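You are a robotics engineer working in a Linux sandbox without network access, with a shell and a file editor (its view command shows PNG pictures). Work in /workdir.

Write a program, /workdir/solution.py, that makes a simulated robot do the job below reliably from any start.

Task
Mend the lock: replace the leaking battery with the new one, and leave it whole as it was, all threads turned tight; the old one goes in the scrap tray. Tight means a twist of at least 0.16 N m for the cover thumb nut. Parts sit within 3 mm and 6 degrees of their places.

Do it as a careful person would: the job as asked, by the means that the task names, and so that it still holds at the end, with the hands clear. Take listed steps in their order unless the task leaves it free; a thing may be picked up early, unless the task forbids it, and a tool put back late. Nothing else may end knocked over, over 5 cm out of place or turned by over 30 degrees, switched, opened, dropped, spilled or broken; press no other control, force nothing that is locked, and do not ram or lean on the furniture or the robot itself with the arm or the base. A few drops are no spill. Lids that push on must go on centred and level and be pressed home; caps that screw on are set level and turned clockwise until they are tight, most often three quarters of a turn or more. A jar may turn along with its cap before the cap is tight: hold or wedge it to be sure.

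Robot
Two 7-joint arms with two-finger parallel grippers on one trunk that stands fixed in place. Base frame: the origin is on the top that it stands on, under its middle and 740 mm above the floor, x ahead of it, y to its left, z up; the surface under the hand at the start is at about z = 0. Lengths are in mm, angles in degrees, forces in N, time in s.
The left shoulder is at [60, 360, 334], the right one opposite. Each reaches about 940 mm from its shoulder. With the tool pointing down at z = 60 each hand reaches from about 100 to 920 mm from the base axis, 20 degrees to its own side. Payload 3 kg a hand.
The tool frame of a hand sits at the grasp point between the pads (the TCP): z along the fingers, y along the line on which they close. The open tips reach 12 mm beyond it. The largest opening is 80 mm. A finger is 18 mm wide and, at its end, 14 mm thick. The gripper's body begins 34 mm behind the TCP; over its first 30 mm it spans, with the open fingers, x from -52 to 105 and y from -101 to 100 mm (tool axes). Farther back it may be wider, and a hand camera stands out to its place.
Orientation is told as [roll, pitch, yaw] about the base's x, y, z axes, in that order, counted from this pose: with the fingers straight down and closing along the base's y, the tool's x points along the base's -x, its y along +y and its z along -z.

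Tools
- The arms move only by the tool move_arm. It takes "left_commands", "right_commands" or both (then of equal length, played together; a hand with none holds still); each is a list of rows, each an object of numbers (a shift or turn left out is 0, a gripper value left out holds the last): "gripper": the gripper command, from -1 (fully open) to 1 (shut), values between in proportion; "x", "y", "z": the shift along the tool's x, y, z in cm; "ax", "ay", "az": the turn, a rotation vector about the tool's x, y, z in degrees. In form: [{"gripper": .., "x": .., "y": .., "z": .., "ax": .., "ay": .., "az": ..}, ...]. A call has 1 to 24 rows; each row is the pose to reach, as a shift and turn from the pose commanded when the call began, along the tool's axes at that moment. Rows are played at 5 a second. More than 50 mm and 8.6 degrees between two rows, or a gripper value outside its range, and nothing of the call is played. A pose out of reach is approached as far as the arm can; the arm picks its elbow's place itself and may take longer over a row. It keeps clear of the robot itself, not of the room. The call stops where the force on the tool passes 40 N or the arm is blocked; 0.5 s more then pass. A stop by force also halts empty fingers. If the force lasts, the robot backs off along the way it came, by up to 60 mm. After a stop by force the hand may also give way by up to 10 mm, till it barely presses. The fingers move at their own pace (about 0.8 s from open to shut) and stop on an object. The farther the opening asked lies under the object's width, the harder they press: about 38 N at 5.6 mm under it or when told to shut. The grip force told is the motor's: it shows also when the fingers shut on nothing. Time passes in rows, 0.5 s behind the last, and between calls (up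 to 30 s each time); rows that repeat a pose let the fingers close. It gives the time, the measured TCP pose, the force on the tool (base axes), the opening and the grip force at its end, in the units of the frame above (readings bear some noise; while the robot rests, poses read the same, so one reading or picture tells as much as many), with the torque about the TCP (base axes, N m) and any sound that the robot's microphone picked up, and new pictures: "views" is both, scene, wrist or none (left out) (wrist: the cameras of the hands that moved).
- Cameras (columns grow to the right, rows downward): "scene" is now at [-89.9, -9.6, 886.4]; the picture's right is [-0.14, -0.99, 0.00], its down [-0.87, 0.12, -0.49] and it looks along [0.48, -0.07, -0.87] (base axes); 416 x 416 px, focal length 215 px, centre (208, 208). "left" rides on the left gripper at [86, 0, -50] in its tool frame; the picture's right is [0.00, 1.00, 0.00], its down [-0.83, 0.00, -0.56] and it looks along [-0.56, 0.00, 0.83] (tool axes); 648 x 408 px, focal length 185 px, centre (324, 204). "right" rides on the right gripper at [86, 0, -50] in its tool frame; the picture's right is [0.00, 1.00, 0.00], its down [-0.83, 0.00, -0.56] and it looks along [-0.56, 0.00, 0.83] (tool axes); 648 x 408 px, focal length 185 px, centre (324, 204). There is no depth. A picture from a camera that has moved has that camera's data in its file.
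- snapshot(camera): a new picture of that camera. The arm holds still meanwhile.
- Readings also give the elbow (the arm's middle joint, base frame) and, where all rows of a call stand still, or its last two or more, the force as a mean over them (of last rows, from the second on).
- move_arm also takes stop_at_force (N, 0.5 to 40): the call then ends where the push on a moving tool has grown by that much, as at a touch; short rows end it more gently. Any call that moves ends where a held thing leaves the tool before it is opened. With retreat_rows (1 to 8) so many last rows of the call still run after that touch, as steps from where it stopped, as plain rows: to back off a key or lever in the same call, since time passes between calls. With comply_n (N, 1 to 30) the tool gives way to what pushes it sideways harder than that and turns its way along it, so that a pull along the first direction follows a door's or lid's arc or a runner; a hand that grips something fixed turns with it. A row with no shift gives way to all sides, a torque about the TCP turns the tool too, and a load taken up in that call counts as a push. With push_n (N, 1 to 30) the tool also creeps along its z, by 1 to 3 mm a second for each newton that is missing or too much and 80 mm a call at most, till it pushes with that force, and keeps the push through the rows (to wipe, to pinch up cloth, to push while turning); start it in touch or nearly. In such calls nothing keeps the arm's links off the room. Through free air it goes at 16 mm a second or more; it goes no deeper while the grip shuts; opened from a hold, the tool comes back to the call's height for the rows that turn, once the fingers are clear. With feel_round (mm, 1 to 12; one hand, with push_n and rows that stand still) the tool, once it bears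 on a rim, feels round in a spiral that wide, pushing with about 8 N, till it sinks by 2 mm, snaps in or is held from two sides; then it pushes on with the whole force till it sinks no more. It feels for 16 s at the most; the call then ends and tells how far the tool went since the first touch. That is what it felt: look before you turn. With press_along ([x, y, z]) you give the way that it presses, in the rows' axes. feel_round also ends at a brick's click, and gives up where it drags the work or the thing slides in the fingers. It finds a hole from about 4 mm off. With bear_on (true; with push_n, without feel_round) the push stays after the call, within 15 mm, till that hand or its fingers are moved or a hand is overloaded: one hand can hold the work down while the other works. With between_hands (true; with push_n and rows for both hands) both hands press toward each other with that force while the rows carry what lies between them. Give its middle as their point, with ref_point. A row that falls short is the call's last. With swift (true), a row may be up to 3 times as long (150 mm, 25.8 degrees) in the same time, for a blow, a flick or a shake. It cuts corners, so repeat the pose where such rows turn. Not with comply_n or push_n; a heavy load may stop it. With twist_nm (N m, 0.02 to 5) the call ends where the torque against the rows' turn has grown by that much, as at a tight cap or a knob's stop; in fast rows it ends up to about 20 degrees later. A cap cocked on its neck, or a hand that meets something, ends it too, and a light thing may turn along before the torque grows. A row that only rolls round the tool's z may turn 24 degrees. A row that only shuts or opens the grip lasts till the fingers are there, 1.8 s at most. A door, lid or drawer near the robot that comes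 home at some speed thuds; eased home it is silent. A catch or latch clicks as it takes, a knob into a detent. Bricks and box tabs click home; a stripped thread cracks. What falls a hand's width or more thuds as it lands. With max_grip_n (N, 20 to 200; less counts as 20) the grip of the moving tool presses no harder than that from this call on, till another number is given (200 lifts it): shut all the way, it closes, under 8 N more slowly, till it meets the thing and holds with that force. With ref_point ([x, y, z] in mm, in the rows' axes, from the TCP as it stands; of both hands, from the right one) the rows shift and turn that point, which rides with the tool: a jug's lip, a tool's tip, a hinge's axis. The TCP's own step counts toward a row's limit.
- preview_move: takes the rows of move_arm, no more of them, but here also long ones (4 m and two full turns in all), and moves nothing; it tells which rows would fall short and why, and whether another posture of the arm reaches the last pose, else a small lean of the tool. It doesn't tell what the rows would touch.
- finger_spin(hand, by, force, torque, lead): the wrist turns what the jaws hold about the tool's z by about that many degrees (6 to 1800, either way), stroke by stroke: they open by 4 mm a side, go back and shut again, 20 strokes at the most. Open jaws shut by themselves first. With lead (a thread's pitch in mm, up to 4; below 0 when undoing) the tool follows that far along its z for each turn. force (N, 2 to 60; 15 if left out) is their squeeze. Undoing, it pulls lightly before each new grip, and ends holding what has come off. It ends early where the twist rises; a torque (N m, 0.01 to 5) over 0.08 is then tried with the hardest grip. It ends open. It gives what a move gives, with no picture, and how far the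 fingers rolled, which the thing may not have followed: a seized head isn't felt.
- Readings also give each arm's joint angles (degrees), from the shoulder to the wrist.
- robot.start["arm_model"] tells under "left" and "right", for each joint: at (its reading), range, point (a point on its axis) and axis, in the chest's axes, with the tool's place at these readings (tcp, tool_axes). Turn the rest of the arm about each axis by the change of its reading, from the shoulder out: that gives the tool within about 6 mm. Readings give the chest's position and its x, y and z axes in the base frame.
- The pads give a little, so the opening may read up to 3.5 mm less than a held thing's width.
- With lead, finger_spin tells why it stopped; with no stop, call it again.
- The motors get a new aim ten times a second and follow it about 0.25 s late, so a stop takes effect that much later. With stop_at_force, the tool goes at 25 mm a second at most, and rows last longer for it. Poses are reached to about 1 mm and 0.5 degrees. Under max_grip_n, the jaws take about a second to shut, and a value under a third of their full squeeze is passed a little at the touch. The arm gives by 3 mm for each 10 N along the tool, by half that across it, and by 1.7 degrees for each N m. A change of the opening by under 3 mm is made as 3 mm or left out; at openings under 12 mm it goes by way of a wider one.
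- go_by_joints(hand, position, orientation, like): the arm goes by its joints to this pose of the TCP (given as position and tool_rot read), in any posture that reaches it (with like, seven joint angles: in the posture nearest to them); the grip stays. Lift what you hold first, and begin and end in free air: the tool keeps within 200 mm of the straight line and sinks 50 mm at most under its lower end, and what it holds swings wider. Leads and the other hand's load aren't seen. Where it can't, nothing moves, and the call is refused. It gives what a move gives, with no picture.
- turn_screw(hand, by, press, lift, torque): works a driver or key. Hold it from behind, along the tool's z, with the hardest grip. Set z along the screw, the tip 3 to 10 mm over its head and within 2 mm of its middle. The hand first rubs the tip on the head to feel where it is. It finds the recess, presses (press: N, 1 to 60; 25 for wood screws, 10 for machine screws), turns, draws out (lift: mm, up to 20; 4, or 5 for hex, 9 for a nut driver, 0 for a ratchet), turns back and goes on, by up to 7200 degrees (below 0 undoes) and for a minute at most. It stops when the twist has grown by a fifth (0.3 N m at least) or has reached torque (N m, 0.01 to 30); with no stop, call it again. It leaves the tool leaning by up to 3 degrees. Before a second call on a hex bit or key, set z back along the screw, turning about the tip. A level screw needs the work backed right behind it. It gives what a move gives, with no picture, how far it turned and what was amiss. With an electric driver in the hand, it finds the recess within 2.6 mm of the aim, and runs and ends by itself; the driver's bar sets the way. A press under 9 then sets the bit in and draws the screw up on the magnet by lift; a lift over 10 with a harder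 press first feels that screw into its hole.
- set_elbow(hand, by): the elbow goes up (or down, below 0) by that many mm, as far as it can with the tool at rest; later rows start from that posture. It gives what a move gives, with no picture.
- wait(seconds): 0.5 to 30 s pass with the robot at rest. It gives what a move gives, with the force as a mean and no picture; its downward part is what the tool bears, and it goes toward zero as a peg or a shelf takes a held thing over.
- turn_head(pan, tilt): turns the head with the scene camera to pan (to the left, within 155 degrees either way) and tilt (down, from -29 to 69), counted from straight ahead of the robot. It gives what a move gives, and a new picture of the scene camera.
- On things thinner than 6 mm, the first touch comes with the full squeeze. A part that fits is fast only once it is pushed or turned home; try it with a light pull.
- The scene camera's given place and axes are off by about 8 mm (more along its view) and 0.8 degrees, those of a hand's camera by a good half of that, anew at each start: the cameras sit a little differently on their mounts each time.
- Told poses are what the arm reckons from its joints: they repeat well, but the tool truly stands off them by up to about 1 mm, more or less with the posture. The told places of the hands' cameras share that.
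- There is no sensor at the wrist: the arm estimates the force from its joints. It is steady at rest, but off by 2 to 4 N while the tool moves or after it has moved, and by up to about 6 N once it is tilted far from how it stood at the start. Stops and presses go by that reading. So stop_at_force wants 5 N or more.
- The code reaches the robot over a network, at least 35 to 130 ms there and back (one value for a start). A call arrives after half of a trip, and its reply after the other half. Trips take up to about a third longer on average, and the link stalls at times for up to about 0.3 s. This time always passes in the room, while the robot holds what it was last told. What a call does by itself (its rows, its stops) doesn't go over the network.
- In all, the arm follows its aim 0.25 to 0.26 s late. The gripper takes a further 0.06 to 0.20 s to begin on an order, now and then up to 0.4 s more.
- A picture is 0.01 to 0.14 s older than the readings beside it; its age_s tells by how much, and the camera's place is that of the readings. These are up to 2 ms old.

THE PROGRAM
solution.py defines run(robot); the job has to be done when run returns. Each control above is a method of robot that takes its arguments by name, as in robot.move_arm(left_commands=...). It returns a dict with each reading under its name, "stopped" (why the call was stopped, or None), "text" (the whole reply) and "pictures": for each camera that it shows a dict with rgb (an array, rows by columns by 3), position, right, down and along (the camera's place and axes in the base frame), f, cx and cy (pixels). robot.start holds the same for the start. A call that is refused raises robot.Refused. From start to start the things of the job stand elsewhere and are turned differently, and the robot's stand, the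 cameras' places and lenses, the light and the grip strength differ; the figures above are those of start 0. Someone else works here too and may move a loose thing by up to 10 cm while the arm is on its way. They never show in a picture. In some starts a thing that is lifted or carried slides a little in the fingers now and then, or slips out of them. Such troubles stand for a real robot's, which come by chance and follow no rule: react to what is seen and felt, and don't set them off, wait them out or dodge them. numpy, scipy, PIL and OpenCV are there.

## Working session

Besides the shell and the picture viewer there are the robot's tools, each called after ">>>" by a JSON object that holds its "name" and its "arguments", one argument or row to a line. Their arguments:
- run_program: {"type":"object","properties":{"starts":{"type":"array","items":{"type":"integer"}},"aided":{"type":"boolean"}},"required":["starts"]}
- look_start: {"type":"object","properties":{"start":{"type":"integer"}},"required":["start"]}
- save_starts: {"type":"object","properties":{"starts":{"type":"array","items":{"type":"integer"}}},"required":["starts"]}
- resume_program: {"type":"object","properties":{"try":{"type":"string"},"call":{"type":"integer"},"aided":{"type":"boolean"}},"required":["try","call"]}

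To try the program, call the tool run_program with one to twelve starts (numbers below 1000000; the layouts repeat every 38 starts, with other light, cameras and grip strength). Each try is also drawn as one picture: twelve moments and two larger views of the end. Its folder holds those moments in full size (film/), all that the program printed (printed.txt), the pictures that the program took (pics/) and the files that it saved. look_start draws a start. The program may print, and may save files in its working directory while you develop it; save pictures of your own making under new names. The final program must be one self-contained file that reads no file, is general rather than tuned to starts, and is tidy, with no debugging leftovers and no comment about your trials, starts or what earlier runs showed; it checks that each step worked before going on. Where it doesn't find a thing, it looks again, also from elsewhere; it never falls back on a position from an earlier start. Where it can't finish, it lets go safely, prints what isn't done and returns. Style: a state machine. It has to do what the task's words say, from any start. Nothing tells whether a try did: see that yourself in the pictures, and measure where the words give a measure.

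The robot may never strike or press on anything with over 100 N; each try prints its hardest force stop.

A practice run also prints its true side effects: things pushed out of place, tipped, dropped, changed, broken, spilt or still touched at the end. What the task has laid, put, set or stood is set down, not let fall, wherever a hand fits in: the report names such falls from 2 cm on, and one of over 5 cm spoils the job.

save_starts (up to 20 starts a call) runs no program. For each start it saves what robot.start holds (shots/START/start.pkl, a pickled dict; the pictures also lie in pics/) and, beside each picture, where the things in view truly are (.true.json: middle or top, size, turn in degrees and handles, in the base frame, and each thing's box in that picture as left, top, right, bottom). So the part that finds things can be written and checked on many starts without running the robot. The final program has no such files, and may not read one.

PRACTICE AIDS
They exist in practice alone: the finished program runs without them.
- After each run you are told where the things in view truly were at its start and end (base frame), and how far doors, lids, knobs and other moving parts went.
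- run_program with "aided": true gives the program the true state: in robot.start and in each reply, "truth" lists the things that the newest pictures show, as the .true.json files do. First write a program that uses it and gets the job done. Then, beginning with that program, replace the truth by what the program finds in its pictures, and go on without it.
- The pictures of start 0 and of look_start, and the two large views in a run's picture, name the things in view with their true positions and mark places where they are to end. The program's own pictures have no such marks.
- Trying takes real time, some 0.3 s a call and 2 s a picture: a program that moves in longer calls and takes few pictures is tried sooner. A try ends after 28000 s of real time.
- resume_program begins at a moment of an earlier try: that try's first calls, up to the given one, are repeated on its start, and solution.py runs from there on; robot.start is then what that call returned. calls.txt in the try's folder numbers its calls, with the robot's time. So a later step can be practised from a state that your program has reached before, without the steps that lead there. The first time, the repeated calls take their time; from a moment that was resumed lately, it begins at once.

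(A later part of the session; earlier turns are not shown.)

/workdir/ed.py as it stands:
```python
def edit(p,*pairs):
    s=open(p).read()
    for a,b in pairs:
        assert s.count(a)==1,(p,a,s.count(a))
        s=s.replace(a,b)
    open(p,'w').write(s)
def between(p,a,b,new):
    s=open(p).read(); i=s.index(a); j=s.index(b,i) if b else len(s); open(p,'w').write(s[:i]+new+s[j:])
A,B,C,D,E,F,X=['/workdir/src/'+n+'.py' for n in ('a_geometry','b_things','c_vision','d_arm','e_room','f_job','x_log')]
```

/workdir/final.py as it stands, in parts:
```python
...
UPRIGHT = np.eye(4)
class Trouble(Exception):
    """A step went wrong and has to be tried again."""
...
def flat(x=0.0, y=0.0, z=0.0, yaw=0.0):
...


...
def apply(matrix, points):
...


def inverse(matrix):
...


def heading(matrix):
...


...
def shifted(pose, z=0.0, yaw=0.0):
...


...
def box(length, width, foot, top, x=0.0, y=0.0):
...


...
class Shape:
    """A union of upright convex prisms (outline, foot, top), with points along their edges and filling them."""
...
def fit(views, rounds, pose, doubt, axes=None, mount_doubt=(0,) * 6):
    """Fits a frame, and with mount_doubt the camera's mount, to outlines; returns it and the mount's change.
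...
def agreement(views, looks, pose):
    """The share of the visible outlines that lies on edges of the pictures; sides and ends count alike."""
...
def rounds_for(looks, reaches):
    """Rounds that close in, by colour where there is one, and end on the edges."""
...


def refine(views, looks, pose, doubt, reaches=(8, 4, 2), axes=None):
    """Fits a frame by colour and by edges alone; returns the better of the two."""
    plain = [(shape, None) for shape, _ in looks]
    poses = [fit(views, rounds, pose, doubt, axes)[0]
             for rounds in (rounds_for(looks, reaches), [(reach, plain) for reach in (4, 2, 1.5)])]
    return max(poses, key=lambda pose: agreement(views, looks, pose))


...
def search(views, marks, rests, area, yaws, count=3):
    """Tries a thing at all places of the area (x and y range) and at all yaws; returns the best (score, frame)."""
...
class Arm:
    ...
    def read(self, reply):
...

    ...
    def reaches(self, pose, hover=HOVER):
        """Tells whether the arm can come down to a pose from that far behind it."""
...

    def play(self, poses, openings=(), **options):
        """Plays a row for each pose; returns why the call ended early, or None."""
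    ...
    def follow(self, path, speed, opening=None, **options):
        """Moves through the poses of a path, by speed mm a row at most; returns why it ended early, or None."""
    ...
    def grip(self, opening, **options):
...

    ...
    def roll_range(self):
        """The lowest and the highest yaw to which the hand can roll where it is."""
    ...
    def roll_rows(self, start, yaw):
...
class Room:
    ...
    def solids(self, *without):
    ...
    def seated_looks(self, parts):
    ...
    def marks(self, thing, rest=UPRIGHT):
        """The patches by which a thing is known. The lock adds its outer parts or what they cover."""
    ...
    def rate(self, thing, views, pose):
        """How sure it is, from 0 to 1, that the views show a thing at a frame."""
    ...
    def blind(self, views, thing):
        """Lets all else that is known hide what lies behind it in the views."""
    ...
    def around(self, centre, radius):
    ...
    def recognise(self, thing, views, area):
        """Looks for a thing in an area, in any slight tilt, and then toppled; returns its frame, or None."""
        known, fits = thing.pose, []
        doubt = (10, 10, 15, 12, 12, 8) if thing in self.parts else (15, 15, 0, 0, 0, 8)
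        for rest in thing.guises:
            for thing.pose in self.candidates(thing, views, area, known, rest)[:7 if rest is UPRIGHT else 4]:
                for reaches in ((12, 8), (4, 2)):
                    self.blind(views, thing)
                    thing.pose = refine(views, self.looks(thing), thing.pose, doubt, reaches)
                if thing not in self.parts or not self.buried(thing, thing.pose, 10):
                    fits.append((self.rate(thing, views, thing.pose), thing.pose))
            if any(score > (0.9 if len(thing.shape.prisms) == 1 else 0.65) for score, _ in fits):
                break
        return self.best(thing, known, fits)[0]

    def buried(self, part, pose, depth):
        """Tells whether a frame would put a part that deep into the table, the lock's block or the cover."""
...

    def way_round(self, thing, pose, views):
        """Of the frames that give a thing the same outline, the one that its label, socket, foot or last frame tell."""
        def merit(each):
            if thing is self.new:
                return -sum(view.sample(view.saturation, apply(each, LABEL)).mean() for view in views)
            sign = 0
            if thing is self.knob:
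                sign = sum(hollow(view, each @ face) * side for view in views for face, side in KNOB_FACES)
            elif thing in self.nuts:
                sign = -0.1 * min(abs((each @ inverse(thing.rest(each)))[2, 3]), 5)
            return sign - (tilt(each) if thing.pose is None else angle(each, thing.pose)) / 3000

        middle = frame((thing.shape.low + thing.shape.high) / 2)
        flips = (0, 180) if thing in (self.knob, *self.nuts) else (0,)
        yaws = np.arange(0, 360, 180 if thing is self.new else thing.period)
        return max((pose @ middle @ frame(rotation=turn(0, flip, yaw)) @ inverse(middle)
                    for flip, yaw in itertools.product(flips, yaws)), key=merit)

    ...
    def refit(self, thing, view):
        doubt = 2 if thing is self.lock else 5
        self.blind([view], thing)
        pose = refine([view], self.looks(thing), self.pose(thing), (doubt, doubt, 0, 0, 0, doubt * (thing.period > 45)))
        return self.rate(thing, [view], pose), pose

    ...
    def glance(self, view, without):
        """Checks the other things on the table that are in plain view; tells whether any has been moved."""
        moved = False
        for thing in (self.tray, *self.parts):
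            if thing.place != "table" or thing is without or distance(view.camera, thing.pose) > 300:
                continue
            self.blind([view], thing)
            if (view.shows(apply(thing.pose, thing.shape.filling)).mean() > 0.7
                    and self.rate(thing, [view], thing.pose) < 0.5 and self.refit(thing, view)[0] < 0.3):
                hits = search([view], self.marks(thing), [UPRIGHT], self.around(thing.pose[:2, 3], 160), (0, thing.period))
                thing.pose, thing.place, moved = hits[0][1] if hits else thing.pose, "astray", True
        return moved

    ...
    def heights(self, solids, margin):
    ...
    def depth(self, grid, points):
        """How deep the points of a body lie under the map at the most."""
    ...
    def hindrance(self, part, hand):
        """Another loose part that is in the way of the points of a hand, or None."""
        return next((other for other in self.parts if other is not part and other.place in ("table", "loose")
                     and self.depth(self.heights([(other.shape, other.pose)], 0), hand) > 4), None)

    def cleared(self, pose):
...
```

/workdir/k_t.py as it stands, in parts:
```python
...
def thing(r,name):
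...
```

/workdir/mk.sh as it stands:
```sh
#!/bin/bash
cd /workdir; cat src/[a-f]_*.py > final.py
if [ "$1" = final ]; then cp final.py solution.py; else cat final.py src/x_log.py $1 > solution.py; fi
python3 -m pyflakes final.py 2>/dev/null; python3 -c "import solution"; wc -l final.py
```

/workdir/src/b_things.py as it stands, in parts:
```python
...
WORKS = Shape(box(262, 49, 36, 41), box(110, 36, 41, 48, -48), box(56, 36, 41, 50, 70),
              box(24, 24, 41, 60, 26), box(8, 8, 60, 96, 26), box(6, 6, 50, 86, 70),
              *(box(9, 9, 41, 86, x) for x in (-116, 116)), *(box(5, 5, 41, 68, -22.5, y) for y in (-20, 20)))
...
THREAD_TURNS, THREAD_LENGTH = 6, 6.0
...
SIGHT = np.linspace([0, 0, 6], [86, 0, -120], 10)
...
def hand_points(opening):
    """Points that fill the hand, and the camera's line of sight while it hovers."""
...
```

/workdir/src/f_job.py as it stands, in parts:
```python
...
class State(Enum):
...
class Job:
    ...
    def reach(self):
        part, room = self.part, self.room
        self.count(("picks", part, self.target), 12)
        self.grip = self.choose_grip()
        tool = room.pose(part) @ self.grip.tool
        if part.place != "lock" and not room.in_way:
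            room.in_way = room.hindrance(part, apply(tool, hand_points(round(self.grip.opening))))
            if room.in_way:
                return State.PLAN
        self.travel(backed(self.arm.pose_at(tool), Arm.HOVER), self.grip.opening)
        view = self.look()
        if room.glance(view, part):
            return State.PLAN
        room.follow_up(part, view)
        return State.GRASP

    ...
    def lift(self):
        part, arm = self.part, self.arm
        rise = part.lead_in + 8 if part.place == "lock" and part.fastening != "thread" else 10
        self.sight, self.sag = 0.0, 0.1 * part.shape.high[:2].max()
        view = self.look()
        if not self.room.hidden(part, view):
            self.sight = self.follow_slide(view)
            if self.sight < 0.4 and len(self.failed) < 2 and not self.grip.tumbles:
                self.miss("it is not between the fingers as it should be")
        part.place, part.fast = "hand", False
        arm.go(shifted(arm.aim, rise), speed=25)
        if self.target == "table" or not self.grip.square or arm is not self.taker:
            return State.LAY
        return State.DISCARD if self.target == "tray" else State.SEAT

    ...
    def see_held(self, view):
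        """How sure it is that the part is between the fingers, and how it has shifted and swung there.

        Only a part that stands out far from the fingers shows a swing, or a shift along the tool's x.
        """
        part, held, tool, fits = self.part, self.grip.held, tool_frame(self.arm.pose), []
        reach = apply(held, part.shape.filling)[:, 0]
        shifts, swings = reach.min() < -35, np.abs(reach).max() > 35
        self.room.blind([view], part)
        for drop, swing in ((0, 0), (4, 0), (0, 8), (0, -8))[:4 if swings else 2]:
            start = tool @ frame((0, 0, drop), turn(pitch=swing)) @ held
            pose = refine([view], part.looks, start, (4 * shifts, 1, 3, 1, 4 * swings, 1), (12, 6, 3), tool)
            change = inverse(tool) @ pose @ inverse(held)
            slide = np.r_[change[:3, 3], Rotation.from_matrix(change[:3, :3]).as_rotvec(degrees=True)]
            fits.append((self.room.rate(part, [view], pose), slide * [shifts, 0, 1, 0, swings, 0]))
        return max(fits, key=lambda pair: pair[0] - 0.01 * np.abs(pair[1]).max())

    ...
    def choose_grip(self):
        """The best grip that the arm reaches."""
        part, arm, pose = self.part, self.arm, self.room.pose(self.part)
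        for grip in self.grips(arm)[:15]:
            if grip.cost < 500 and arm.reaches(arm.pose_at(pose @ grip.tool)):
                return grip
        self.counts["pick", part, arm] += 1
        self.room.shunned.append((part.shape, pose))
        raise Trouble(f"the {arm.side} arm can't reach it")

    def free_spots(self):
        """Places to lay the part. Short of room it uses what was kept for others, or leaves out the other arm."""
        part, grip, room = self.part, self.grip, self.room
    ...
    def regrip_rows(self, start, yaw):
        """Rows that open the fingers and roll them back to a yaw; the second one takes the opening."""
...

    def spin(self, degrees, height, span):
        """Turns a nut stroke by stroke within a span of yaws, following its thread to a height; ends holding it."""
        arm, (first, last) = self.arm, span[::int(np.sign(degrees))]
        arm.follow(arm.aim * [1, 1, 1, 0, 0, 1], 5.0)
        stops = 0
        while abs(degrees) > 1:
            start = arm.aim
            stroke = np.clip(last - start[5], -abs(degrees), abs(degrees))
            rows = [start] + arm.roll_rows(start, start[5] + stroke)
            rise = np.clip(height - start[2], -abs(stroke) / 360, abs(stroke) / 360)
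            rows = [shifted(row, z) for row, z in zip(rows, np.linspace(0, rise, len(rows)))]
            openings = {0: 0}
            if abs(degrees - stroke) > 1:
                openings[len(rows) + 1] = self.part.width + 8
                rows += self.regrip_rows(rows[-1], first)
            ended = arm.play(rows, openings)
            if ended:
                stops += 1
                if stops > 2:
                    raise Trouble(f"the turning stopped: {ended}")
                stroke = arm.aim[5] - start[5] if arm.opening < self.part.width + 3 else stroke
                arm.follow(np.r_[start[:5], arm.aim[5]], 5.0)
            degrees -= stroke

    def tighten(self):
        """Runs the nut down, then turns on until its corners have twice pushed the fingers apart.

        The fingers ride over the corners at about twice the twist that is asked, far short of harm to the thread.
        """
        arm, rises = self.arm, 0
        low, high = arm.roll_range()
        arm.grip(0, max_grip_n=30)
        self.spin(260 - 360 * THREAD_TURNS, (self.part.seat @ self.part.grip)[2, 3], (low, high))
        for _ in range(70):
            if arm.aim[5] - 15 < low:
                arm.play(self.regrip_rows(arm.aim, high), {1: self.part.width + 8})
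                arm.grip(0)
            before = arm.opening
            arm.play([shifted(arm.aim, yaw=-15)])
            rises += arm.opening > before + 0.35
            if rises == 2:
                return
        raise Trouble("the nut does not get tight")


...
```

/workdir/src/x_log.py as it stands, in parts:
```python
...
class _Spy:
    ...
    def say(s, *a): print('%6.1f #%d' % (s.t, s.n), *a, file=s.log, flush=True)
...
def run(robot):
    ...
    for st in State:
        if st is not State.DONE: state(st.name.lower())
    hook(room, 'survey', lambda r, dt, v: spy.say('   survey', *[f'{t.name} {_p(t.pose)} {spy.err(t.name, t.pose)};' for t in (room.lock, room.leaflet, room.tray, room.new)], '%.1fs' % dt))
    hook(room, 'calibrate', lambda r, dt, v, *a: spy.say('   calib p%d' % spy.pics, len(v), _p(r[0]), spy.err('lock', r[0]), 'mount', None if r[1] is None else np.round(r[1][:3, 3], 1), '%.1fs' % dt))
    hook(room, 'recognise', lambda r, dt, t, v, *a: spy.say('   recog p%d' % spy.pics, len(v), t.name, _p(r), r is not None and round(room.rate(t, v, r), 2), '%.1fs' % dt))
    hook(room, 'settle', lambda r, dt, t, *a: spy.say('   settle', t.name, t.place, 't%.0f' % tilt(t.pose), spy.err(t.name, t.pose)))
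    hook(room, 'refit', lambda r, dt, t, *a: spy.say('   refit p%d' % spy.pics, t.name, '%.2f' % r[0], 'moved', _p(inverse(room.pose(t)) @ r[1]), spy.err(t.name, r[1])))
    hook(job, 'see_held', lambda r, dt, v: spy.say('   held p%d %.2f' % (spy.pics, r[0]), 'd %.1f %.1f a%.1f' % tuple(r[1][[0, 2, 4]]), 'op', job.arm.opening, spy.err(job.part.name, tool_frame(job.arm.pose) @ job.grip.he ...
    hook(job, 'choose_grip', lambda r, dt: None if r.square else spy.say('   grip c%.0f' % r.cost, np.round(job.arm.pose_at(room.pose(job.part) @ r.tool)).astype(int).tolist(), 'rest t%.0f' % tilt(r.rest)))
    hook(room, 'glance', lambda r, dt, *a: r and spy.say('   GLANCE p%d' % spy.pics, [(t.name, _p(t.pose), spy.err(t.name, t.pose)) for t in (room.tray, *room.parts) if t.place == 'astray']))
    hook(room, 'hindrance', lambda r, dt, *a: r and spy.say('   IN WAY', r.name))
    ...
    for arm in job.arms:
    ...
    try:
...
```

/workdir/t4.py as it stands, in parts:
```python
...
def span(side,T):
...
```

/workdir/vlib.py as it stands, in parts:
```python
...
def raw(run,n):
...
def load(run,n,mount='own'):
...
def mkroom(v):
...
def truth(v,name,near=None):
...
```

```bash
cd /workdir; cat > q14.py <<'E'
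from vlib import *
data=pickle.load(open('open.pkl','rb')); res={}
PL=[(Shape(box(262,49,41,41)),None)]
for run,n in data:
    v=load(run,n); r=mkroom(v); T=truth(v,'lock'); P=T@flat(1.5,0.5); cl=r.by['clamp']
    for key,parts,extra in (('none',[],[]),('plate',[],PL),('parts',[cl,r.new],[]),('both',[cl,r.new],PL)):
        parts=[p for p in parts if p.place=='lock']
        v.blinds=r.solids(r.lock,*parts)+[(WORKS,r.lock.pose)]
        looks=r.lock.looks+extra+r.seated_looks(parts)
        Q=refine([v],looks,P,(2,2,0,0,0,2)); d=inverse(T)@Q
        res.setdefault(key,[]).append([d[0,3],d[1,3],heading(d),agreement([v],looks,Q)])
for k,a in res.items():
    a=np.array(a); print(k,a.mean(0).round(2),a.std(0).round(2),np.abs(a).max(0).round(1),a[:,3].min().round(2))
a=np.array(res['none']); b=np.array(res['parts']); c=np.array(res['both'])
for i in np.argsort(-np.abs(a[:,0]))[:14]: print(data[i],raw(*data[i])['part'],a[i].round(1),b[i].round(1),c[i].round(1))
E
python3 q14.py
```

```text
none [ 0.38 -0.24 -0.12  0.94] [1.48 0.73 0.41 0.07] [4.  2.2 0.8 1. ] 0.7
plate [ 0.37 -0.22 -0.12  0.89] [1.26 0.74 0.41 0.08] [3.8 2.2 0.8 1. ] 0.61
parts [ 0.29 -0.25 -0.12  0.94] [1.29 0.75 0.41 0.06] [3.7 2.2 0.8 1. ] 0.7
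both [ 0.25 -0.23 -0.12  0.88] [1.21 0.75 0.41 0.08] [3.7 2.2 0.8 1. ] 0.61
('030_start8', 84) clamp [ 4.  -0.1 -0.5  0.8] [ 3.7 -0.1 -0.6  0.9] [ 3.7 -0.1 -0.6  0.7]
('030_start28', 52) clamp [ 3.8 -0.1  0.   0.9] [ 3.5 -0.2  0.   0.9] [ 0.5 -0.2  0.   0.7]
('030_start21', 42) old battery [ 3.1 -1.2 -0.2  1. ] [ 3.1 -1.2 -0.2  1. ] [ 3.  -1.2 -0.1  0.9]
('030_start5', 63) clamp [ 3.   0.  -0.1  1. ] [ 2.9 -0.1 -0.1  1. ] [ 2.2 -0.  -0.1  0.9]
('030_start8', 62) clamp [ 2.9  0.1 -0.6  0.9] [ 1.   0.1 -0.6  0.9] [ 1.8  0.2 -0.6  0.9]
('030_start8', 85) clamp [ 2.6  0.  -0.6  0.9] [ 1.1  0.  -0.6  0.9] [ 1.7  0.  -0.6  0.9]
('030_start27', 52) clamp [ 2.5 -0.7  0.4  1. ] [ 2.4 -0.8  0.5  1. ] [ 2.4 -0.8  0.5  0.8]
('030_start8', 70) clamp [ 2.4  0.1 -0.6  0.9] [ 0.9  0.1 -0.6  0.9] [ 1.6  0.1 -0.6  0.8]
('030_start28', 53) clamp [ 2.2 -0.3  0.1  0.9] [ 1.4 -0.3  0.1  0.9] [ 1.2 -0.3  0.   0.9]
('030_start23', 52) clamp [ 2.  -0.4  0.5  1. ] [ 2.  -0.3  0.5  1. ] [ 0.8 -0.3  0.5  0.9]
('030_start5', 38) clamp [ 2.   0.1 -0.1  1. ] [ 1.7  0.1 -0.1  1. ] [ 1.4  0.1 -0.1  1. ]
('030_start28', 38) clamp [ 2.  -0.1  0.   0.9] [ 1.3 -0.1  0.   0.9] [ 1.2 -0.1  0.   0.9]
('030_start11', 45) old battery [-1.9  1.1 -0.2  0.9] [-1.9  1.1 -0.2  0.9] [-1.8  1.1 -0.2  0.9]
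('030_start10', 50) clamp [-1.8 -0.3 -0.3  1. ] [-1.  -0.3 -0.3  1. ] [-0.9 -0.3 -0.2  0.8]
```

```bash
cd /workdir; cat > q16.py <<'E'
from vlib import *
import sys
data=[]
for run in sorted(d for d in os.listdir('runs') if d.startswith('030')):
    log=open(f'runs/{run}/log.txt').read()
    for n in sorted({int(n) for n in re.findall(r'refit p(\d+) lock',log)}):
        if any(t['name']=='door lock' for t in raw(run,n)['truth']): data.append((run,n))
res={}; PL=[(Shape(box(262,49,41,41)),None)]
for run,n in data:
    v=load(run,n); r=mkroom(v); T=truth(v,'lock'); P=T@flat(1.0,0.5); r.blind([v],r.lock); cam=v.camera; op=r.cover.place!='lock'
    for key,md,extra in (('none',None,[]),('pitch.3',(0,0,0,.3,0,0),[]),('rot.3',(0,0,0,.3,.3,.3),[]),('pitch+pl',(0,0,0,.3,0,0),PL*op),('all',(.7,.7,.7,.3,.3,.3),[])):
        v.camera=cam; looks=r.looks(r.lock)+extra
        Q=refine([v],looks,P,(2,2,0,0,0,2))
        if md: Q=fit([v],rounds_for(looks,()),P if 0 else Q,(2,2,0,0,0,2),mount_doubt=md)[0]
        d=inverse(T)@Q
        res.setdefault(key,[]).append([d[0,3],d[1,3],heading(d),agreement([v],looks,Q),op])
for k,a in res.items():
    a=np.array(a)
    for o in (0,1):
        b=a[a[:,4]==o][:,:4]; print(k,o,len(b),b.mean(0).round(2),b.std(0).round(2),np.abs(b).max(0).round(1),b[:,3].min().round(2))
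E
python3 q16.py
```

```text
none 0 144 [ 0.08 -0.13 -0.09  0.86] [0.96 0.79 0.37 0.08] [2.4 2.7 1.2 1. ] 0.61
none 1 57 [ 0.37 -0.24 -0.12  0.94] [1.48 0.73 0.41 0.07] [3.9 2.2 0.8 1. ] 0.7
pitch.3 0 144 [ 0.18 -0.02 -0.09  0.86] [1.02 0.81 0.37 0.08] [3.1 2.7 1.2 1. ] 0.61
pitch.3 1 57 [ 0.35 -0.25 -0.12  0.95] [1.42 0.73 0.41 0.05] [3.8 2.2 0.8 1. ] 0.84
rot.3 0 144 [ 0.21 -0.02 -0.1   0.87] [1.03 0.83 0.37 0.08] [3.1 2.7 1.2 1. ] 0.61
rot.3 1 57 [ 0.35 -0.29 -0.12  0.95] [1.42 0.76 0.41 0.05] [3.7 2.6 0.8 1. ] 0.84
pitch+pl 0 144 [ 0.18 -0.02 -0.09  0.86] [1.02 0.81 0.37 0.08] [3.1 2.7 1.2 1. ] 0.61
pitch+pl 1 57 [ 0.11 -0.23 -0.12  0.9 ] [1.19 0.74 0.41 0.06] [3.5 2.2 0.8 1. ] 0.69
all 0 144 [ 0.25  0.05 -0.11  0.87] [0.92 0.85 0.37 0.08] [2.6 2.7 1.2 1. ] 0.61
all 1 57 [ 0.36 -0.28 -0.12  0.95] [1.42 0.74 0.41 0.04] [3.2 2.5 0.8 1. ] 0.85
```

```bash
cd /workdir; cat > q16.py <<'E'
from vlib import *
import sys
data=[]
for run in sorted(d for d in os.listdir('runs') if d.startswith('030')):
    log=open(f'runs/{run}/log.txt').read()
    for n in sorted({int(n) for n in re.findall(r'refit p(\d+) lock',log)}):
        if any(t['name']=='door lock' for t in raw(run,n)['truth']): data.append((run,n))
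res={}; PL=[(Shape(box(262,49,41,41)),None)]
rng=np.random.default_rng(0)
for run,n in data:
    v=load(run,n); r=mkroom(v); T=truth(v,'lock'); P=T@flat(*rng.normal(size=2)*1.0); r.blind([v],r.lock); cam=v.camera; op=r.cover.place!='lock'
    for key,md,extra in (('none',None,[]),('pitch.3',(0,0,0,.3,0,0),[]),('pitch1',(0,0,0,1,0,0),[]),('pitch1+pl',(0,0,0,1,0,0),PL*op),('all',(1,1,1,.5,.5,.5),[]),('all+pl',(1,1,1,.5,.5,.5),PL*op)):
        v.camera=cam; looks=r.looks(r.lock)+extra
        Q=refine([v],looks,P,(2,2,0,0,0,2))
        if md: Q=fit([v],rounds_for(looks,(4,)),P,(2,2,0,0,0,2),mount_doubt=md)[0]
        d=inverse(T)@Q
        res.setdefault(key,[]).append([d[0,3],d[1,3],heading(d),agreement([v],looks,Q),op])
for k,a in res.items():
    a=np.array(a)
    for o in (0,1):
        b=a[a[:,4]==o][:,:4]; print(k,o,len(b),b.mean(0).round(2),b.std(0).round(2),np.abs(b).max(0).round(1),b[:,3].min().round(2))
E
python3 q16.py
```

```text
none 0 144 [ 0.05 -0.13 -0.1   0.86] [0.96 0.79 0.37 0.08] [2.4 2.7 1.1 1. ] 0.61
none 1 57 [ 0.35 -0.24 -0.12  0.94] [1.46 0.73 0.41 0.07] [3.8 2.2 0.8 1. ] 0.7
pitch.3 0 144 [ 0.14 -0.02 -0.08  0.86] [0.92 0.78 0.37 0.08] [2.3 2.7 0.8 1. ] 0.61
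pitch.3 1 57 [ 0.16 -0.25 -0.12  0.95] [1.16 0.73 0.41 0.05] [2.3 2.2 0.8 1. ] 0.82
pitch1 0 144 [ 0.16  0.01 -0.08  0.86] [0.93 0.8  0.37 0.08] [2.5 2.7 0.8 1. ] 0.61
pitch1 1 57 [ 0.16 -0.25 -0.12  0.94] [1.16 0.73 0.41 0.05] [2.3 2.2 0.8 1. ] 0.77
pitch1+pl 0 144 [ 0.16  0.01 -0.08  0.86] [0.93 0.8  0.37 0.08] [2.5 2.7 0.8 1. ] 0.61
pitch1+pl 1 57 [ 0.03 -0.23 -0.12  0.9 ] [1.13 0.74 0.41 0.06] [3.4 2.2 0.8 1. ] 0.71
all 0 144 [ 0.2   0.14 -0.1   0.87] [0.68 0.71 0.34 0.08] [1.8 1.9 0.9 1. ] 0.61
all 1 57 [ 0.14 -0.24 -0.11  0.95] [1.01 0.66 0.39 0.05] [2.  2.6 0.8 1. ] 0.78
all+pl 0 144 [ 0.2   0.14 -0.1   0.87] [0.68 0.71 0.34 0.08] [1.8 1.9 0.9 1. ] 0.61
all+pl 1 57 [ 0.   -0.09 -0.13  0.91] [0.97 0.69 0.4  0.05] [3.  2.4 0.8 1. ] 0.72
```

```bash
cd /workdir; python3 - <<'E'
from ed import *
edit(C,('''def refine(views, looks, pose, doubt, reaches=(8, 4, 2), axes=None):''','''def refine(views, looks, pose, doubt, reaches=(8, 4, 2), **more):'''),
 ('poses = [fit(views, rounds, pose, doubt, axes)[0]','poses = [fit(views, rounds, pose, doubt, **more)[0]'))
edit(F,('(12, 6, 3), tool)','(12, 6, 3), axes=tool)'))
edit(E,('''        doubt = 2 if thing is self.lock else 5
        self.blind([view], thing)
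        pose = refine([view], self.looks(thing), self.pose(thing), (doubt, doubt, 0, 0, 0, doubt * (thing.period > 45)))
''','''        """Fits a thing near its known frame; returns (score, frame). The lock's far end tells the camera's dip too."""
        doubt, dip = (2, 0.3) if thing is self.lock else (5, 0)
        self.blind([view], thing)
        pose = refine([view], self.looks(thing), self.pose(thing), (doubt, doubt, 0, 0, 0, doubt * (thing.period > 45)),
                      mount_doubt=(0, 0, 0, dip, 0, 0))
'''),
('''                hits = search([view], self.marks(thing), [UPRIGHT], self.around(thing.pose[:2, 3], 160), (0, thing.period))
                thing.pose, thing.place, moved = hits[0][1] if hits else thing.pose, "astray", True
''','''                area = self.around(thing.pose[:2, 3], 160)
                hits = search([view], self.marks(thing), [UPRIGHT], area, (0, thing.period))
                self.shunned.append((thing.shape, thing.pose))
                thing.pose = next((pose for score, pose in hits if score > 0.35), thing.pose)
                thing.place, moved = "astray", True
'''),
('''                if thing not in self.parts or not self.buried(thing, thing.pose, 10):
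                    fits.append((self.rate(thing, views, thing.pose), thing.pose))
''','''                if thing not in self.parts or not self.buried(thing, thing.pose, 10):
                    fits.append((self.rate(thing, views, thing.pose) * (0.7 if self.floats(thing) else 1), thing.pose))
'''),
('''    def way_round(''','''    def floats(self, thing):
        """Tells whether a thing has nothing known under it to lie on."""
        return self.depth(self.heights(self.solids(thing), 5), apply(thing.pose, thing.shape.filling)) < -15

    def way_round('''),
('''        """Another loose part that is in the way of the points of a hand, or None."""
        return next((other for other in self.parts if other is not part and other.place in ("table", "loose")
                     and self.depth(self.heights([(other.shape, other.pose)], 0), hand) > 4), None)
''','''        """Another loose part that is in the way of the points of a hand, or None. It is not to be laid there again."""
        for other in self.parts:
            if other is not part and other.place in ("table", "loose"):
                if self.depth(self.heights([(other.shape, other.pose)], 0), hand[:-len(SIGHT)]) > 4:
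                    self.shunned.append((other.shape, other.pose))
                    return other
        return None
'''))
edit(F,('''        self.grip = self.choose_grip()
        tool = room.pose(part) @ self.grip.tool
        if part.place != "lock" and not room.in_way:
            room.in_way = room.hindrance(part, apply(tool, hand_points(round(self.grip.opening))))
            if room.in_way:
                return State.PLAN
''','''        self.grip = self.choose_grip()
        if self.grip is None:
            return State.PLAN
        tool = room.pose(part) @ self.grip.tool
        if part.place != "lock" and not room.in_way and self.counts["clearings", part] < 3:
            room.in_way = room.hindrance(part, apply(tool, hand_points(round(self.grip.opening))))
            if room.in_way:
                self.counts["clearings", part] += 1
                return State.PLAN
'''),
('''            if self.sight < 0.4 and len(self.failed) < 2 and not self.grip.tumbles:
''','''            if self.sight < 0.4 and part.place != "lock" and len(self.failed) < 2 and not self.grip.tumbles:
'''),
('''        """The best grip that the arm reaches."""''','''        """The best grip that the arm reaches, or None. What neither arm reaches is looked at again."""'''),
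('''        self.room.shunned.append((part.shape, pose))
        raise Trouble(f"the {arm.side} arm can't reach it")
''','''        self.room.shunned.append((part.shape, pose))
        if all(self.counts["pick", part, other] for other in self.arms):
            part.pose, part.place = pose, "astray"
        return None
'''),
('arm.grip(0, max_grip_n=30)','arm.grip(0, max_grip_n=33)'))
between(F,'    def spin(','    def tighten(','''    def spin(self, degrees, height, span):
        """Turns a nut stroke by stroke within a span of yaws, following its thread to a height; ends holding it.

        Returns the span, cut short of where a stroke was stopped.
        """
        arm, sign = self.arm, int(np.sign(degrees))
        (first, last), stops = span[::sign], 0
        arm.follow(arm.aim * [1, 1, 1, 0, 0, 1], 5.0)
        while abs(degrees) > 1:
            start = arm.aim
            stroke = sign * np.clip(sign * (last - start[5]), 0, abs(degrees))
            rows = [start] + arm.roll_rows(start, start[5] + stroke)
            rise = np.clip(height - start[2], -abs(stroke) / 360, abs(stroke) / 360)
            rows = [shifted(row, z) for row, z in zip(rows, np.linspace(0, rise, len(rows)))]
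            openings = {0: 0}
            if abs(degrees - stroke) > 1:
                openings[len(rows) + 1] = self.part.width + 8
                rows += self.regrip_rows(rows[-1], first)
            ended = arm.play(rows, openings)
            if ended:
                stops += 1
                if stops > 4:
                    raise Trouble(f"the turning stopped: {ended}")
                if arm.opening < self.part.width + 3:
                    stroke = arm.aim[5] - start[5]
                    last = arm.aim[5] - 35 * sign if abs(arm.aim[5] - first) > 130 else last
                arm.follow(np.r_[start[:5], arm.aim[5]], 5.0)
            degrees -= stroke
        return min(first, last), max(first, last)

''')
edit(F,('''        low, high = arm.roll_range()
        arm.grip(0, max_grip_n=33)
        self.spin(260 - 360 * THREAD_TURNS, (self.part.seat @ self.part.grip)[2, 3], (low, high))
''','''        arm.grip(0, max_grip_n=33)
        low, high = self.spin(260 - 360 * THREAD_TURNS, (self.part.seat @ self.part.grip)[2, 3], arm.roll_range())
'''))
edit(X,("lambda r, dt: None if r.square else spy.say(","lambda r, dt: spy.say('   NO GRIP') if r is None else None if r.square else spy.say("))
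E
./mk.sh; grep -n "self.grip\b" src/f_job.py | head -50
```

```text
1648 final.py
44:        self.grip, self.failed = None, []               # the grip, and the tool's frames at grips that missed
111:        self.grip = self.choose_grip()
112:        if self.grip is None:
114:        tool = room.pose(part) @ self.grip.tool
116:            room.in_way = room.hindrance(part, apply(tool, hand_points(round(self.grip.opening))))
120:        self.travel(backed(self.arm.pose_at(tool), Arm.HOVER), self.grip.opening)
128:        part, arm, grip, pose = self.part, self.arm, self.grip, self.room.pose(self.part)
159:            if self.sight < 0.4 and part.place != "lock" and len(self.failed) < 2 and not self.grip.tumbles:
163:        if self.target == "table" or not self.grip.square or arm is not self.taker:
196:        if not self.grip.square:
224:        if self.grip.tumbles:
230:        if self.grip.tumbles:
244:            if arm.opening > 0.6 * self.grip.width:
246:            part.pose = tool_frame(arm.pose) @ self.grip.held
247:            if arm.opening > 0.6 * self.grip.width:
277:        self.failed.append(self.room.pose(self.part) @ self.grip.tool)
309:        paths = self.room.routes(arm, goal, max(arm.opening, opening or 0), part, part and self.grip.held, self.sag,
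317:        if part and arm.opening < 0.6 * self.grip.width:
324:            self.part.pose = tool_frame(self.arm.pose) @ self.grip.held
359:        part, held, tool, fits = self.part, self.grip.held, tool_frame(self.arm.pose), []
373:        grip, (score, slide) = self.grip, self.see_held(view)
445:        part, grip, room = self.part, self.grip, self.room
459:        return self.arm.pose_at((spot if base is None else base.pose @ spot) @ inverse(self.grip.held))
488:        part.pose = tool_frame(arm.pose) @ self.grip.held
```

>>> {"name": "run_program", "arguments": {
  "starts": [18,21,33,38,39,40,41,42,44,45,47,50],
  "aided": true
}}

```text
start 18: the program ran to its end; ended at 902 s after 586 calls; force stops 0; side effects: none; picture: runs/031_start18/film.png
truly, at the start (base frame, mm): door lock middle [378.0, -133.0, 48.0], turned -82.0 degrees; new battery middle [242.0, -459.0, 17.0], turned 151.0 degrees; lock cover middle [378.0, -133.0, 55.0], turned -82.0 degrees; cover thumb nut middle [394.0, -248.0, 80.0], turned -82.0 degrees; thumb turn middle [388.0, -202.0, 85.0], turned -82.0 degrees; door lever middle [433.0, -151.0, 95.0], turned -82.0 degrees; lock scrap top [273.0, 151.0, 4.0], turned -58.0 degrees; leaflet middle [627.0, -103.0, 133.0], turned -90.0 degrees; scrap tray middle [273.0, 151.0, 15.0], turned -58.0 degrees
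truly, at the end (base frame, mm): door lock middle [379.0, -132.0, 48.0], turned -82.0 degrees; lock cover middle [379.0, -131.0, 55.0], turned -82.0 degrees; cover thumb nut middle [363.0, -17.0, 80.0], turned -118.0 degrees; cover thumb nut middle [395.0, -247.0, 80.0], turned -159.0 degrees; thumb turn middle [389.0, -201.0, 85.0], turned -81.0 degrees; door lever middle [434.0, -150.0, 95.0], turned -82.0 degrees; leaking battery middle [273.0, 151.0, 13.0], turned -58.0 degrees; lock scrap top [273.0, 151.0, 4.0], turned -58.0 degrees
LIFT (cover): it slipped out of the fingers
SEAT (new battery): it slipped out of the fingers
The lock is whole with its new battery, and the old one lies in the scrap tray.
t 902.3 calls 586 pics 89

start 21: the program ran to its end; ended at 886 s after 524 calls; force stops 0; side effects: none; picture: runs/031_start21/film.png
truly, at the start (base frame, mm): door lock middle [266.0, -117.0, 48.0], turned -112.0 degrees; new battery middle [312.0, -358.0, 17.0], turned -180.0 degrees; lock cover middle [266.0, -117.0, 55.0], turned -112.0 degrees; door lever middle [304.0, -161.0, 95.0], turned -112.0 degrees; lock scrap top [229.0, 170.0, 4.0], turned -62.0 degrees; parts board middle [283.0, -413.0, 4.0], turned -104.0 degrees; leaflet middle [518.0, -76.0, 133.0], turned -92.0 degrees
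truly, at the end (base frame, mm): door lock middle [266.0, -116.0, 48.0], turned -112.0 degrees; lock cover middle [266.0, -117.0, 55.0], turned -112.0 degrees; cover thumb nut middle [309.0, -8.0, 80.0], turned 176.0 degrees; cover thumb nut middle [223.0, -224.0, 80.0], turned 74.0 degrees; thumb turn middle [240.0, -181.0, 85.0], turned -112.0 degrees; door lever middle [304.0, -160.0, 95.0], turned -112.0 degrees; leaking battery middle [228.0, 168.0, 13.0], turned -62.0 degrees; lock scrap top [229.0, 170.0, 4.0], turned -62.0 degrees
The lock is whole with its new battery, and the old one lies in the scrap tray.
t 885.6 calls 524 pics 77

start 33: the program ran to its end; ended at 855 s after 545 calls; force stops 1, the hardest at 40 N; side effects: none; picture: runs/031_start33/film.png
truly, at the start (base frame, mm): door lock middle [282.0, -101.0, 48.0], turned -129.0 degrees; new battery middle [304.0, -443.0, 14.0], turned -174.0 degrees; lock cover middle [282.0, -101.0, 55.0], turned -129.0 degrees; cover thumb nut middle [355.0, -11.0, 80.0], turned -129.0 degrees; door lever middle [306.0, -154.0, 95.0], turned -129.0 degrees; lock scrap top [267.0, 154.0, 4.0], turned -105.0 degrees; leaflet middle [608.0, -177.0, 133.0], turned -95.0 degrees; parts board middle [330.0, -361.0, 4.0], turned -95.0 degrees
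truly, at the end (base frame, mm): door lock middle [281.0, -100.0, 48.0], turned -129.0 degrees; lock cover middle [281.0, -99.0, 55.0], turned -128.0 degrees; cover thumb nut middle [354.0, -9.0, 80.0], turned 176.0 degrees; cover thumb nut middle [209.0, -190.0, 80.0], turned 163.0 degrees; thumb turn middle [238.0, -154.0, 85.0], turned -129.0 degrees; door lever middle [306.0, -152.0, 95.0], turned -128.0 degrees; leaking battery middle [265.0, 153.0, 13.0], turned 76.0 degrees; lock scrap top [267.0, 154.0, 4.0], turned -105.0 degrees; leaflet middle [608.0, -177.0, 133.0], turned -95.0 degrees
REACH (cover): the cover is not where it should be
The lock is whole with its new battery, and the old one lies in the scrap tray.
t 855.3 calls 545 pics 80

start 38: the program ran to its end; ended at 845 s after 497 calls; force stops 0; side effects: none; picture: runs/031_start38/film.png
truly, at the start (base frame, mm): door lock middle [356.0, -110.0, 48.0], turned -103.0 degrees; new battery middle [264.0, -368.0, 17.0], turned -15.0 degrees; lock cover middle [356.0, -110.0, 55.0], turned -103.0 degrees; door lever middle [401.0, -147.0, 95.0], turned -103.0 degrees; lock scrap top [338.0, 192.0, 4.0], turned -77.0 degrees; leaflet middle [605.0, -238.0, 133.0], turned -97.0 degrees; scrap tray middle [338.0, 192.0, 15.0], turned -77.0 degrees
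truly, at the end (base frame, mm): door lock middle [356.0, -109.0, 48.0], turned -102.0 degrees; lock cover middle [355.0, -110.0, 55.0], turned -103.0 degrees; cover thumb nut middle [381.0, 4.0, 80.0], turned -180.0 degrees; cover thumb nut middle [331.0, -222.0, 80.0], turned 129.0 degrees; thumb turn middle [341.0, -178.0, 85.0], turned -103.0 degrees; door lever middle [400.0, -146.0, 95.0], turned -103.0 degrees; leaking battery middle [338.0, 193.0, 13.0], turned -77.0 degrees; lock scrap top [338.0, 192.0, 4.0], turned -77.0 degrees; leaflet middle [605.0, -238.0, 133.0], turned -97.0 degrees
The lock is whole with its new battery, and the old one lies in the scrap tray.
t 844.7 calls 497 pics 73

start 39: the program ran to its end; ended at 820 s after 527 calls; force stops 0; side effects: none; picture: runs/031_start39/film.png
truly, at the start (base frame, mm): door lock middle [353.0, -73.0, 48.0], turned -90.0 degrees; new battery middle [296.0, -363.0, 17.0], turned -56.0 degrees; lock cover middle [353.0, -73.0, 55.0], turned -90.0 degrees; cover thumb nut middle [353.0, 43.0, 80.0], turned -90.0 degrees; cover thumb nut middle [354.0, -189.0, 80.0], turned -90.0 degrees; thumb turn middle [354.0, -143.0, 85.0], turned -90.0 degrees; door lever middle [405.0, -98.0, 95.0], turned -90.0 degrees; lock scrap top [297.0, 197.0, 4.0], turned -62.0 degrees; leaflet middle [597.0, -54.0, 133.0], turned -90.0 degrees; parts board middle [328.0, -354.0, 4.0], turned -82.0 degrees
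truly, at the end (base frame, mm): door lock middle [353.0, -72.0, 48.0], turned -89.0 degrees; lock cover middle [353.0, -72.0, 55.0], turned -89.0 degrees; cover thumb nut middle [352.0, 44.0, 80.0], turned 63.0 degrees; cover thumb nut middle [354.0, -188.0, 80.0], turned -117.0 degrees; thumb turn middle [354.0, -142.0, 85.0], turned -89.0 degrees; door lever middle [405.0, -97.0, 95.0], turned -89.0 degrees; leaking battery middle [297.0, 198.0, 13.0], turned -62.0 degrees; lock scrap top [297.0, 197.0, 4.0], turned -62.0 degrees
The lock is whole with its new battery, and the old one lies in the scrap tray.
t 820.0 calls 527 pics 78

start 40: the program ran to its end; ended at 953 s after 617 calls; force stops 0; side effects: none; picture: runs/031_start40/film.png
truly, at the start (base frame, mm): door lock middle [266.0, -70.0, 48.0], turned -134.0 degrees; new battery middle [263.0, -371.0, 17.0], turned 29.0 degrees; lock cover middle [266.0, -70.0, 55.0], turned -134.0 degrees; door lever middle [285.0, -124.0, 95.0], turned -134.0 degrees; lock scrap top [268.0, 229.0, 4.0], turned -74.0 degrees; leaflet middle [535.0, -187.0, 133.0], turned -91.0 degrees
truly, at the end (base frame, mm): door lock middle [266.0, -68.0, 48.0], turned -134.0 degrees; lock cover middle [266.0, -69.0, 55.0], turned -134.0 degrees; cover thumb nut middle [347.0, 15.0, 80.0], turned 150.0 degrees; cover thumb nut middle [185.0, -151.0, 80.0], turned 113.0 degrees; thumb turn middle [217.0, -118.0, 85.0], turned -135.0 degrees; door lever middle [285.0, -122.0, 95.0], turned -134.0 degrees; leaking battery middle [268.0, 228.0, 13.0], turned 106.0 degrees; lock scrap top [268.0, 229.0, 4.0], turned -74.0 degrees; leaflet middle [535.0, -187.0, 133.0], turned -91.0 degrees
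LIFT (cover): it slipped out of the fingers
The lock is whole with its new battery, and the old one lies in the scrap tray.
t 952.6 calls 617 pics 94

start 41: the program ran to its end; ended at 828 s after 525 calls; force stops 0; side effects: none; picture: runs/031_start41/film.png
truly, at the start (base frame, mm): door lock middle [271.0, -90.0, 48.0], turned -140.0 degrees; new battery middle [322.0, -431.0, 17.0], turned 97.0 degrees; lock cover middle [271.0, -90.0, 55.0], turned -140.0 degrees; cover thumb nut middle [360.0, -15.0, 80.0], turned -140.0 degrees; door lever middle [285.0, -146.0, 95.0], turned -140.0 degrees; lock scrap top [340.0, 191.0, 4.0], turned -67.0 degrees; leaflet middle [580.0, -114.0, 133.0], turned -91.0 degrees; scrap tray middle [340.0, 191.0, 15.0], turned -67.0 degrees; parts board middle [340.0, -363.0, 4.0], turned -86.0 degrees
truly, at the end (base frame, mm): door lock middle [271.0, -88.0, 48.0], turned -140.0 degrees; lock cover middle [270.0, -89.0, 55.0], turned -140.0 degrees; cover thumb nut middle [359.0, -13.0, 80.0], turned 150.0 degrees; cover thumb nut middle [182.0, -163.0, 80.0], turned 144.0 degrees; thumb turn middle [217.0, -134.0, 85.0], turned -140.0 degrees; door lever middle [284.0, -145.0, 95.0], turned -140.0 degrees; leaking battery middle [339.0, 192.0, 13.0], turned -67.0 degrees; lock scrap top [340.0, 191.0, 4.0], turned -67.0 degrees; parts board middle [340.0, -363.0, 4.0], turned -86.0 degrees
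The lock is whole with its new battery, and the old one lies in the scrap tray.
t 828.4 calls 525 pics 76

start 42: the program ran to its end; ended at 789 s after 489 calls; force stops 0; side effects: none; picture: runs/031_start42/film.png
truly, at the start (base frame, mm): door lock middle [296.0, -113.0, 48.0], turned -92.0 degrees; new battery middle [267.0, -433.0, 17.0], turned 4.0 degrees; lock cover middle [296.0, -113.0, 55.0], turned -92.0 degrees; door lever middle [347.0, -141.0, 95.0], turned -92.0 degrees; lock scrap top [307.0, 170.0, 4.0], turned -98.0 degrees; leaflet middle [572.0, -121.0, 133.0], turned -93.0 degrees; scrap tray middle [307.0, 170.0, 15.0], turned -98.0 degrees; parts board middle [281.0, -387.0, 4.0], turned -79.0 degrees
truly, at the end (base frame, mm): door lock middle [296.0, -113.0, 48.0], turned -91.0 degrees; lock cover middle [296.0, -114.0, 55.0], turned -91.0 degrees; cover thumb nut middle [299.0, 3.0, 80.0], turned -127.0 degrees; cover thumb nut middle [294.0, -229.0, 80.0], turned -148.0 degrees; thumb turn middle [295.0, -183.0, 85.0], turned -90.0 degrees; door lever middle [347.0, -140.0, 95.0], turned -91.0 degrees; leaking battery middle [308.0, 176.0, 13.0], turned -97.0 degrees; lock scrap top [307.0, 170.0, 4.0], turned -98.0 degrees
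The lock is whole with its new battery, and the old one lies in the scrap tray.
t 788.5 calls 489 pics 73

start 44: the program ran to its end; ended at 798 s after 496 calls; force stops 0; side effects: none; picture: runs/031_start44/film.png
truly, at the start (base frame, mm): door lock middle [289.0, -100.0, 48.0], turned -39.0 degrees; new battery middle [313.0, -455.0, 13.0], turned 155.0 degrees; lock cover middle [289.0, -100.0, 55.0], turned -39.0 degrees; cover thumb nut middle [379.0, -173.0, 80.0], turned -39.0 degrees; door lever middle [341.0, -76.0, 95.0], turned -39.0 degrees; lock scrap top [310.0, 178.0, 4.0], turned -117.0 degrees; leaflet middle [582.0, -111.0, 133.0], turned -87.0 degrees; parts board middle [341.0, -372.0, 4.0], turned -115.0 degrees; scrap tray middle [310.0, 178.0, 15.0], turned -117.0 degrees
truly, at the end (base frame, mm): door lock middle [289.0, -96.0, 48.0], turned -40.0 degrees; lock cover middle [289.0, -97.0, 55.0], turned -40.0 degrees; cover thumb nut middle [200.0, -22.0, 80.0], turned -109.0 degrees; cover thumb nut middle [379.0, -171.0, 80.0], turned -118.0 degrees; thumb turn middle [343.0, -141.0, 85.0], turned -40.0 degrees; door lever middle [343.0, -74.0, 95.0], turned -40.0 degrees; leaking battery middle [309.0, 178.0, 13.0], turned 64.0 degrees; lock scrap top [310.0, 178.0, 4.0], turned -117.0 degrees; parts board middle [341.0, -372.0, 4.0], turned -115.0 degrees
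The lock is whole with its new battery, and the old one lies in the scrap tray.
t 798.4 calls 496 pics 73

start 45: the program ran to its end; ended at 995 s after 560 calls; force stops 0; side effects: none; picture: runs/031_start45/film.png
truly, at the start (base frame, mm): door lock middle [172.0, -108.0, 48.0], turned -101.0 degrees; new battery middle [259.0, -384.0, 17.0], turned 164.0 degrees; lock cover middle [172.0, -108.0, 55.0], turned -101.0 degrees; door lever middle [218.0, -143.0, 95.0], turned -101.0 degrees; lock scrap top [329.0, 209.0, 4.0], turned -101.0 degrees; leaflet middle [531.0, -83.0, 133.0], turned -82.0 degrees; parts board middle [253.0, -423.0, 4.0], turned -70.0 degrees; scrap tray middle [329.0, 209.0, 15.0], turned -101.0 degrees
truly, at the end (base frame, mm): door lock middle [171.0, -108.0, 48.0], turned -101.0 degrees; lock cover middle [171.0, -108.0, 55.0], turned -100.0 degrees; cover thumb nut middle [192.0, 6.0, 80.0], turned 92.0 degrees; cover thumb nut middle [149.0, -222.0, 80.0], turned 49.0 degrees; thumb turn middle [158.0, -177.0, 85.0], turned -101.0 degrees; door lever middle [217.0, -143.0, 95.0], turned -101.0 degrees; leaking battery middle [328.0, 209.0, 13.0], turned 79.0 degrees; lock scrap top [329.0, 209.0, 4.0], turned -101.0 degrees
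The lock is whole with its new battery, and the old one lies in the scrap tray.
t 994.7 calls 560 pics 73

start 47: the program ran to its end; ended at 792 s after 504 calls; force stops 0; side effects: none; picture: runs/031_start47/film.png
truly, at the start (base frame, mm): door lock middle [342.0, -101.0, 48.0], turned -67.0 degrees; new battery middle [258.0, -439.0, 17.0], turned -98.0 degrees; lock cover middle [342.0, -101.0, 55.0], turned -67.0 degrees; cover thumb nut middle [296.0, 6.0, 80.0], turned -67.0 degrees; cover thumb nut middle [388.0, -207.0, 80.0], turned -67.0 degrees; thumb turn middle [370.0, -165.0, 85.0], turned -67.0 degrees; door lever middle [400.0, -104.0, 95.0], turned -67.0 degrees; lock scrap top [263.0, 176.0, 4.0], turned -68.0 degrees; leaflet middle [617.0, -131.0, 133.0], turned -85.0 degrees; scrap tray middle [263.0, 176.0, 15.0], turned -68.0 degrees; parts board middle [276.0, -393.0, 4.0], turned -70.0 degrees
truly, at the end (base frame, mm): door lock middle [343.0, -100.0, 48.0], turned -66.0 degrees; lock cover middle [343.0, -101.0, 55.0], turned -66.0 degrees; cover thumb nut middle [296.0, 6.0, 80.0], turned -127.0 degrees; cover thumb nut middle [389.0, -206.0, 80.0], turned -147.0 degrees; thumb turn middle [371.0, -164.0, 85.0], turned -66.0 degrees; door lever middle [400.0, -104.0, 95.0], turned -66.0 degrees; leaking battery middle [263.0, 176.0, 13.0], turned -68.0 degrees; lock scrap top [263.0, 176.0, 4.0], turned -68.0 degrees
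The lock is whole with its new battery, and the old one lies in the scrap tray.
t 791.7 calls 504 pics 73

start 50: the program ran to its end; ended at 1189 s after 737 calls; force stops 8, the hardest at 86 N; side effects: none; picture: runs/031_start50/film.png
truly, at the start (base frame, mm): door lock middle [210.0, -120.0, 48.0], turned -118.0 degrees; new battery middle [229.0, -364.0, 17.0], turned 67.0 degrees; lock cover middle [210.0, -120.0, 55.0], turned -118.0 degrees; door lever middle [243.0, -167.0, 95.0], turned -118.0 degrees; lock scrap top [243.0, 160.0, 4.0], turned -120.0 degrees; leaflet middle [545.0, -34.0, 133.0], turned -101.0 degrees; parts board middle [273.0, -372.0, 4.0], turned -92.0 degrees; scrap tray middle [243.0, 160.0, 15.0], turned -120.0 degrees
truly, at the end (base frame, mm): door lock middle [209.0, -119.0, 48.0], turned -118.0 degrees; lock cover middle [209.0, -120.0, 55.0], turned -118.0 degrees; cover thumb nut middle [264.0, -16.0, 80.0], turned 127.0 degrees; cover thumb nut middle [154.0, -221.0, 80.0], turned 122.0 degrees; door lever middle [363.0, 409.0, 21.0], turned 142.0 degrees; leaking battery middle [241.0, 160.0, 13.0], turned 60.0 degrees; lock scrap top [243.0, 160.0, 4.0], turned -120.0 degrees
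REACH (thumb turn): the thumb turn is not where it should be
GRASP (thumb turn): the left arm stopped: stopped in row 3 (left hand): the force on the tool passed its limit at 40 N (the readings are from after the stop); the commanded pose is now the measured one
REACH (thumb turn): the left arm stopped: stopped in row 1 (left hand): the force on the tool passed its limit at 44 N (the readings are from after the stop); the commanded pose is now the measured one
REACH (thumb turn): the left arm stopped: stopped in row 20 (left hand): the force on the tool passed its limit at 40 N (the readings are from after the stop); the commanded pose is now the measured one
REACH (thumb turn): the left arm stopped: stopped in row 18 (left hand): the force on the tool passed its limit at 40 N (the readings are from after the stop); the commanded pose is now the measured one
REACH (thumb turn): the left arm stopped: stopped in row 9 (left hand): the force on the tool passed its limit at 86 N (the readings are from after the stop); the commanded pose is now the measured one
REACH (thumb turn): the left arm stopped: stopped in row 9 (left hand): the force on the tool passed its limit at 42 N (the readings are from after the stop); the commanded pose is now the measured one
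REACH (thumb turn): the left arm stopped: stopped in row 9 (left hand): the force on the tool passed its limit at 40 N (the readings are from after the stop); the commanded pose is now the measured one
REACH (thumb turn): the left arm stopped: stopped in row 9 (left hand): the force on the tool passed its limit at 40 N (the readings are from after the stop); the commanded pose is now the measured one
The job is not done. The old battery is in the scrap tray, the new one is in the lock. Not fitted or not fast: lever, thumb turn.
t 1189.2 calls 737 pics 94
```

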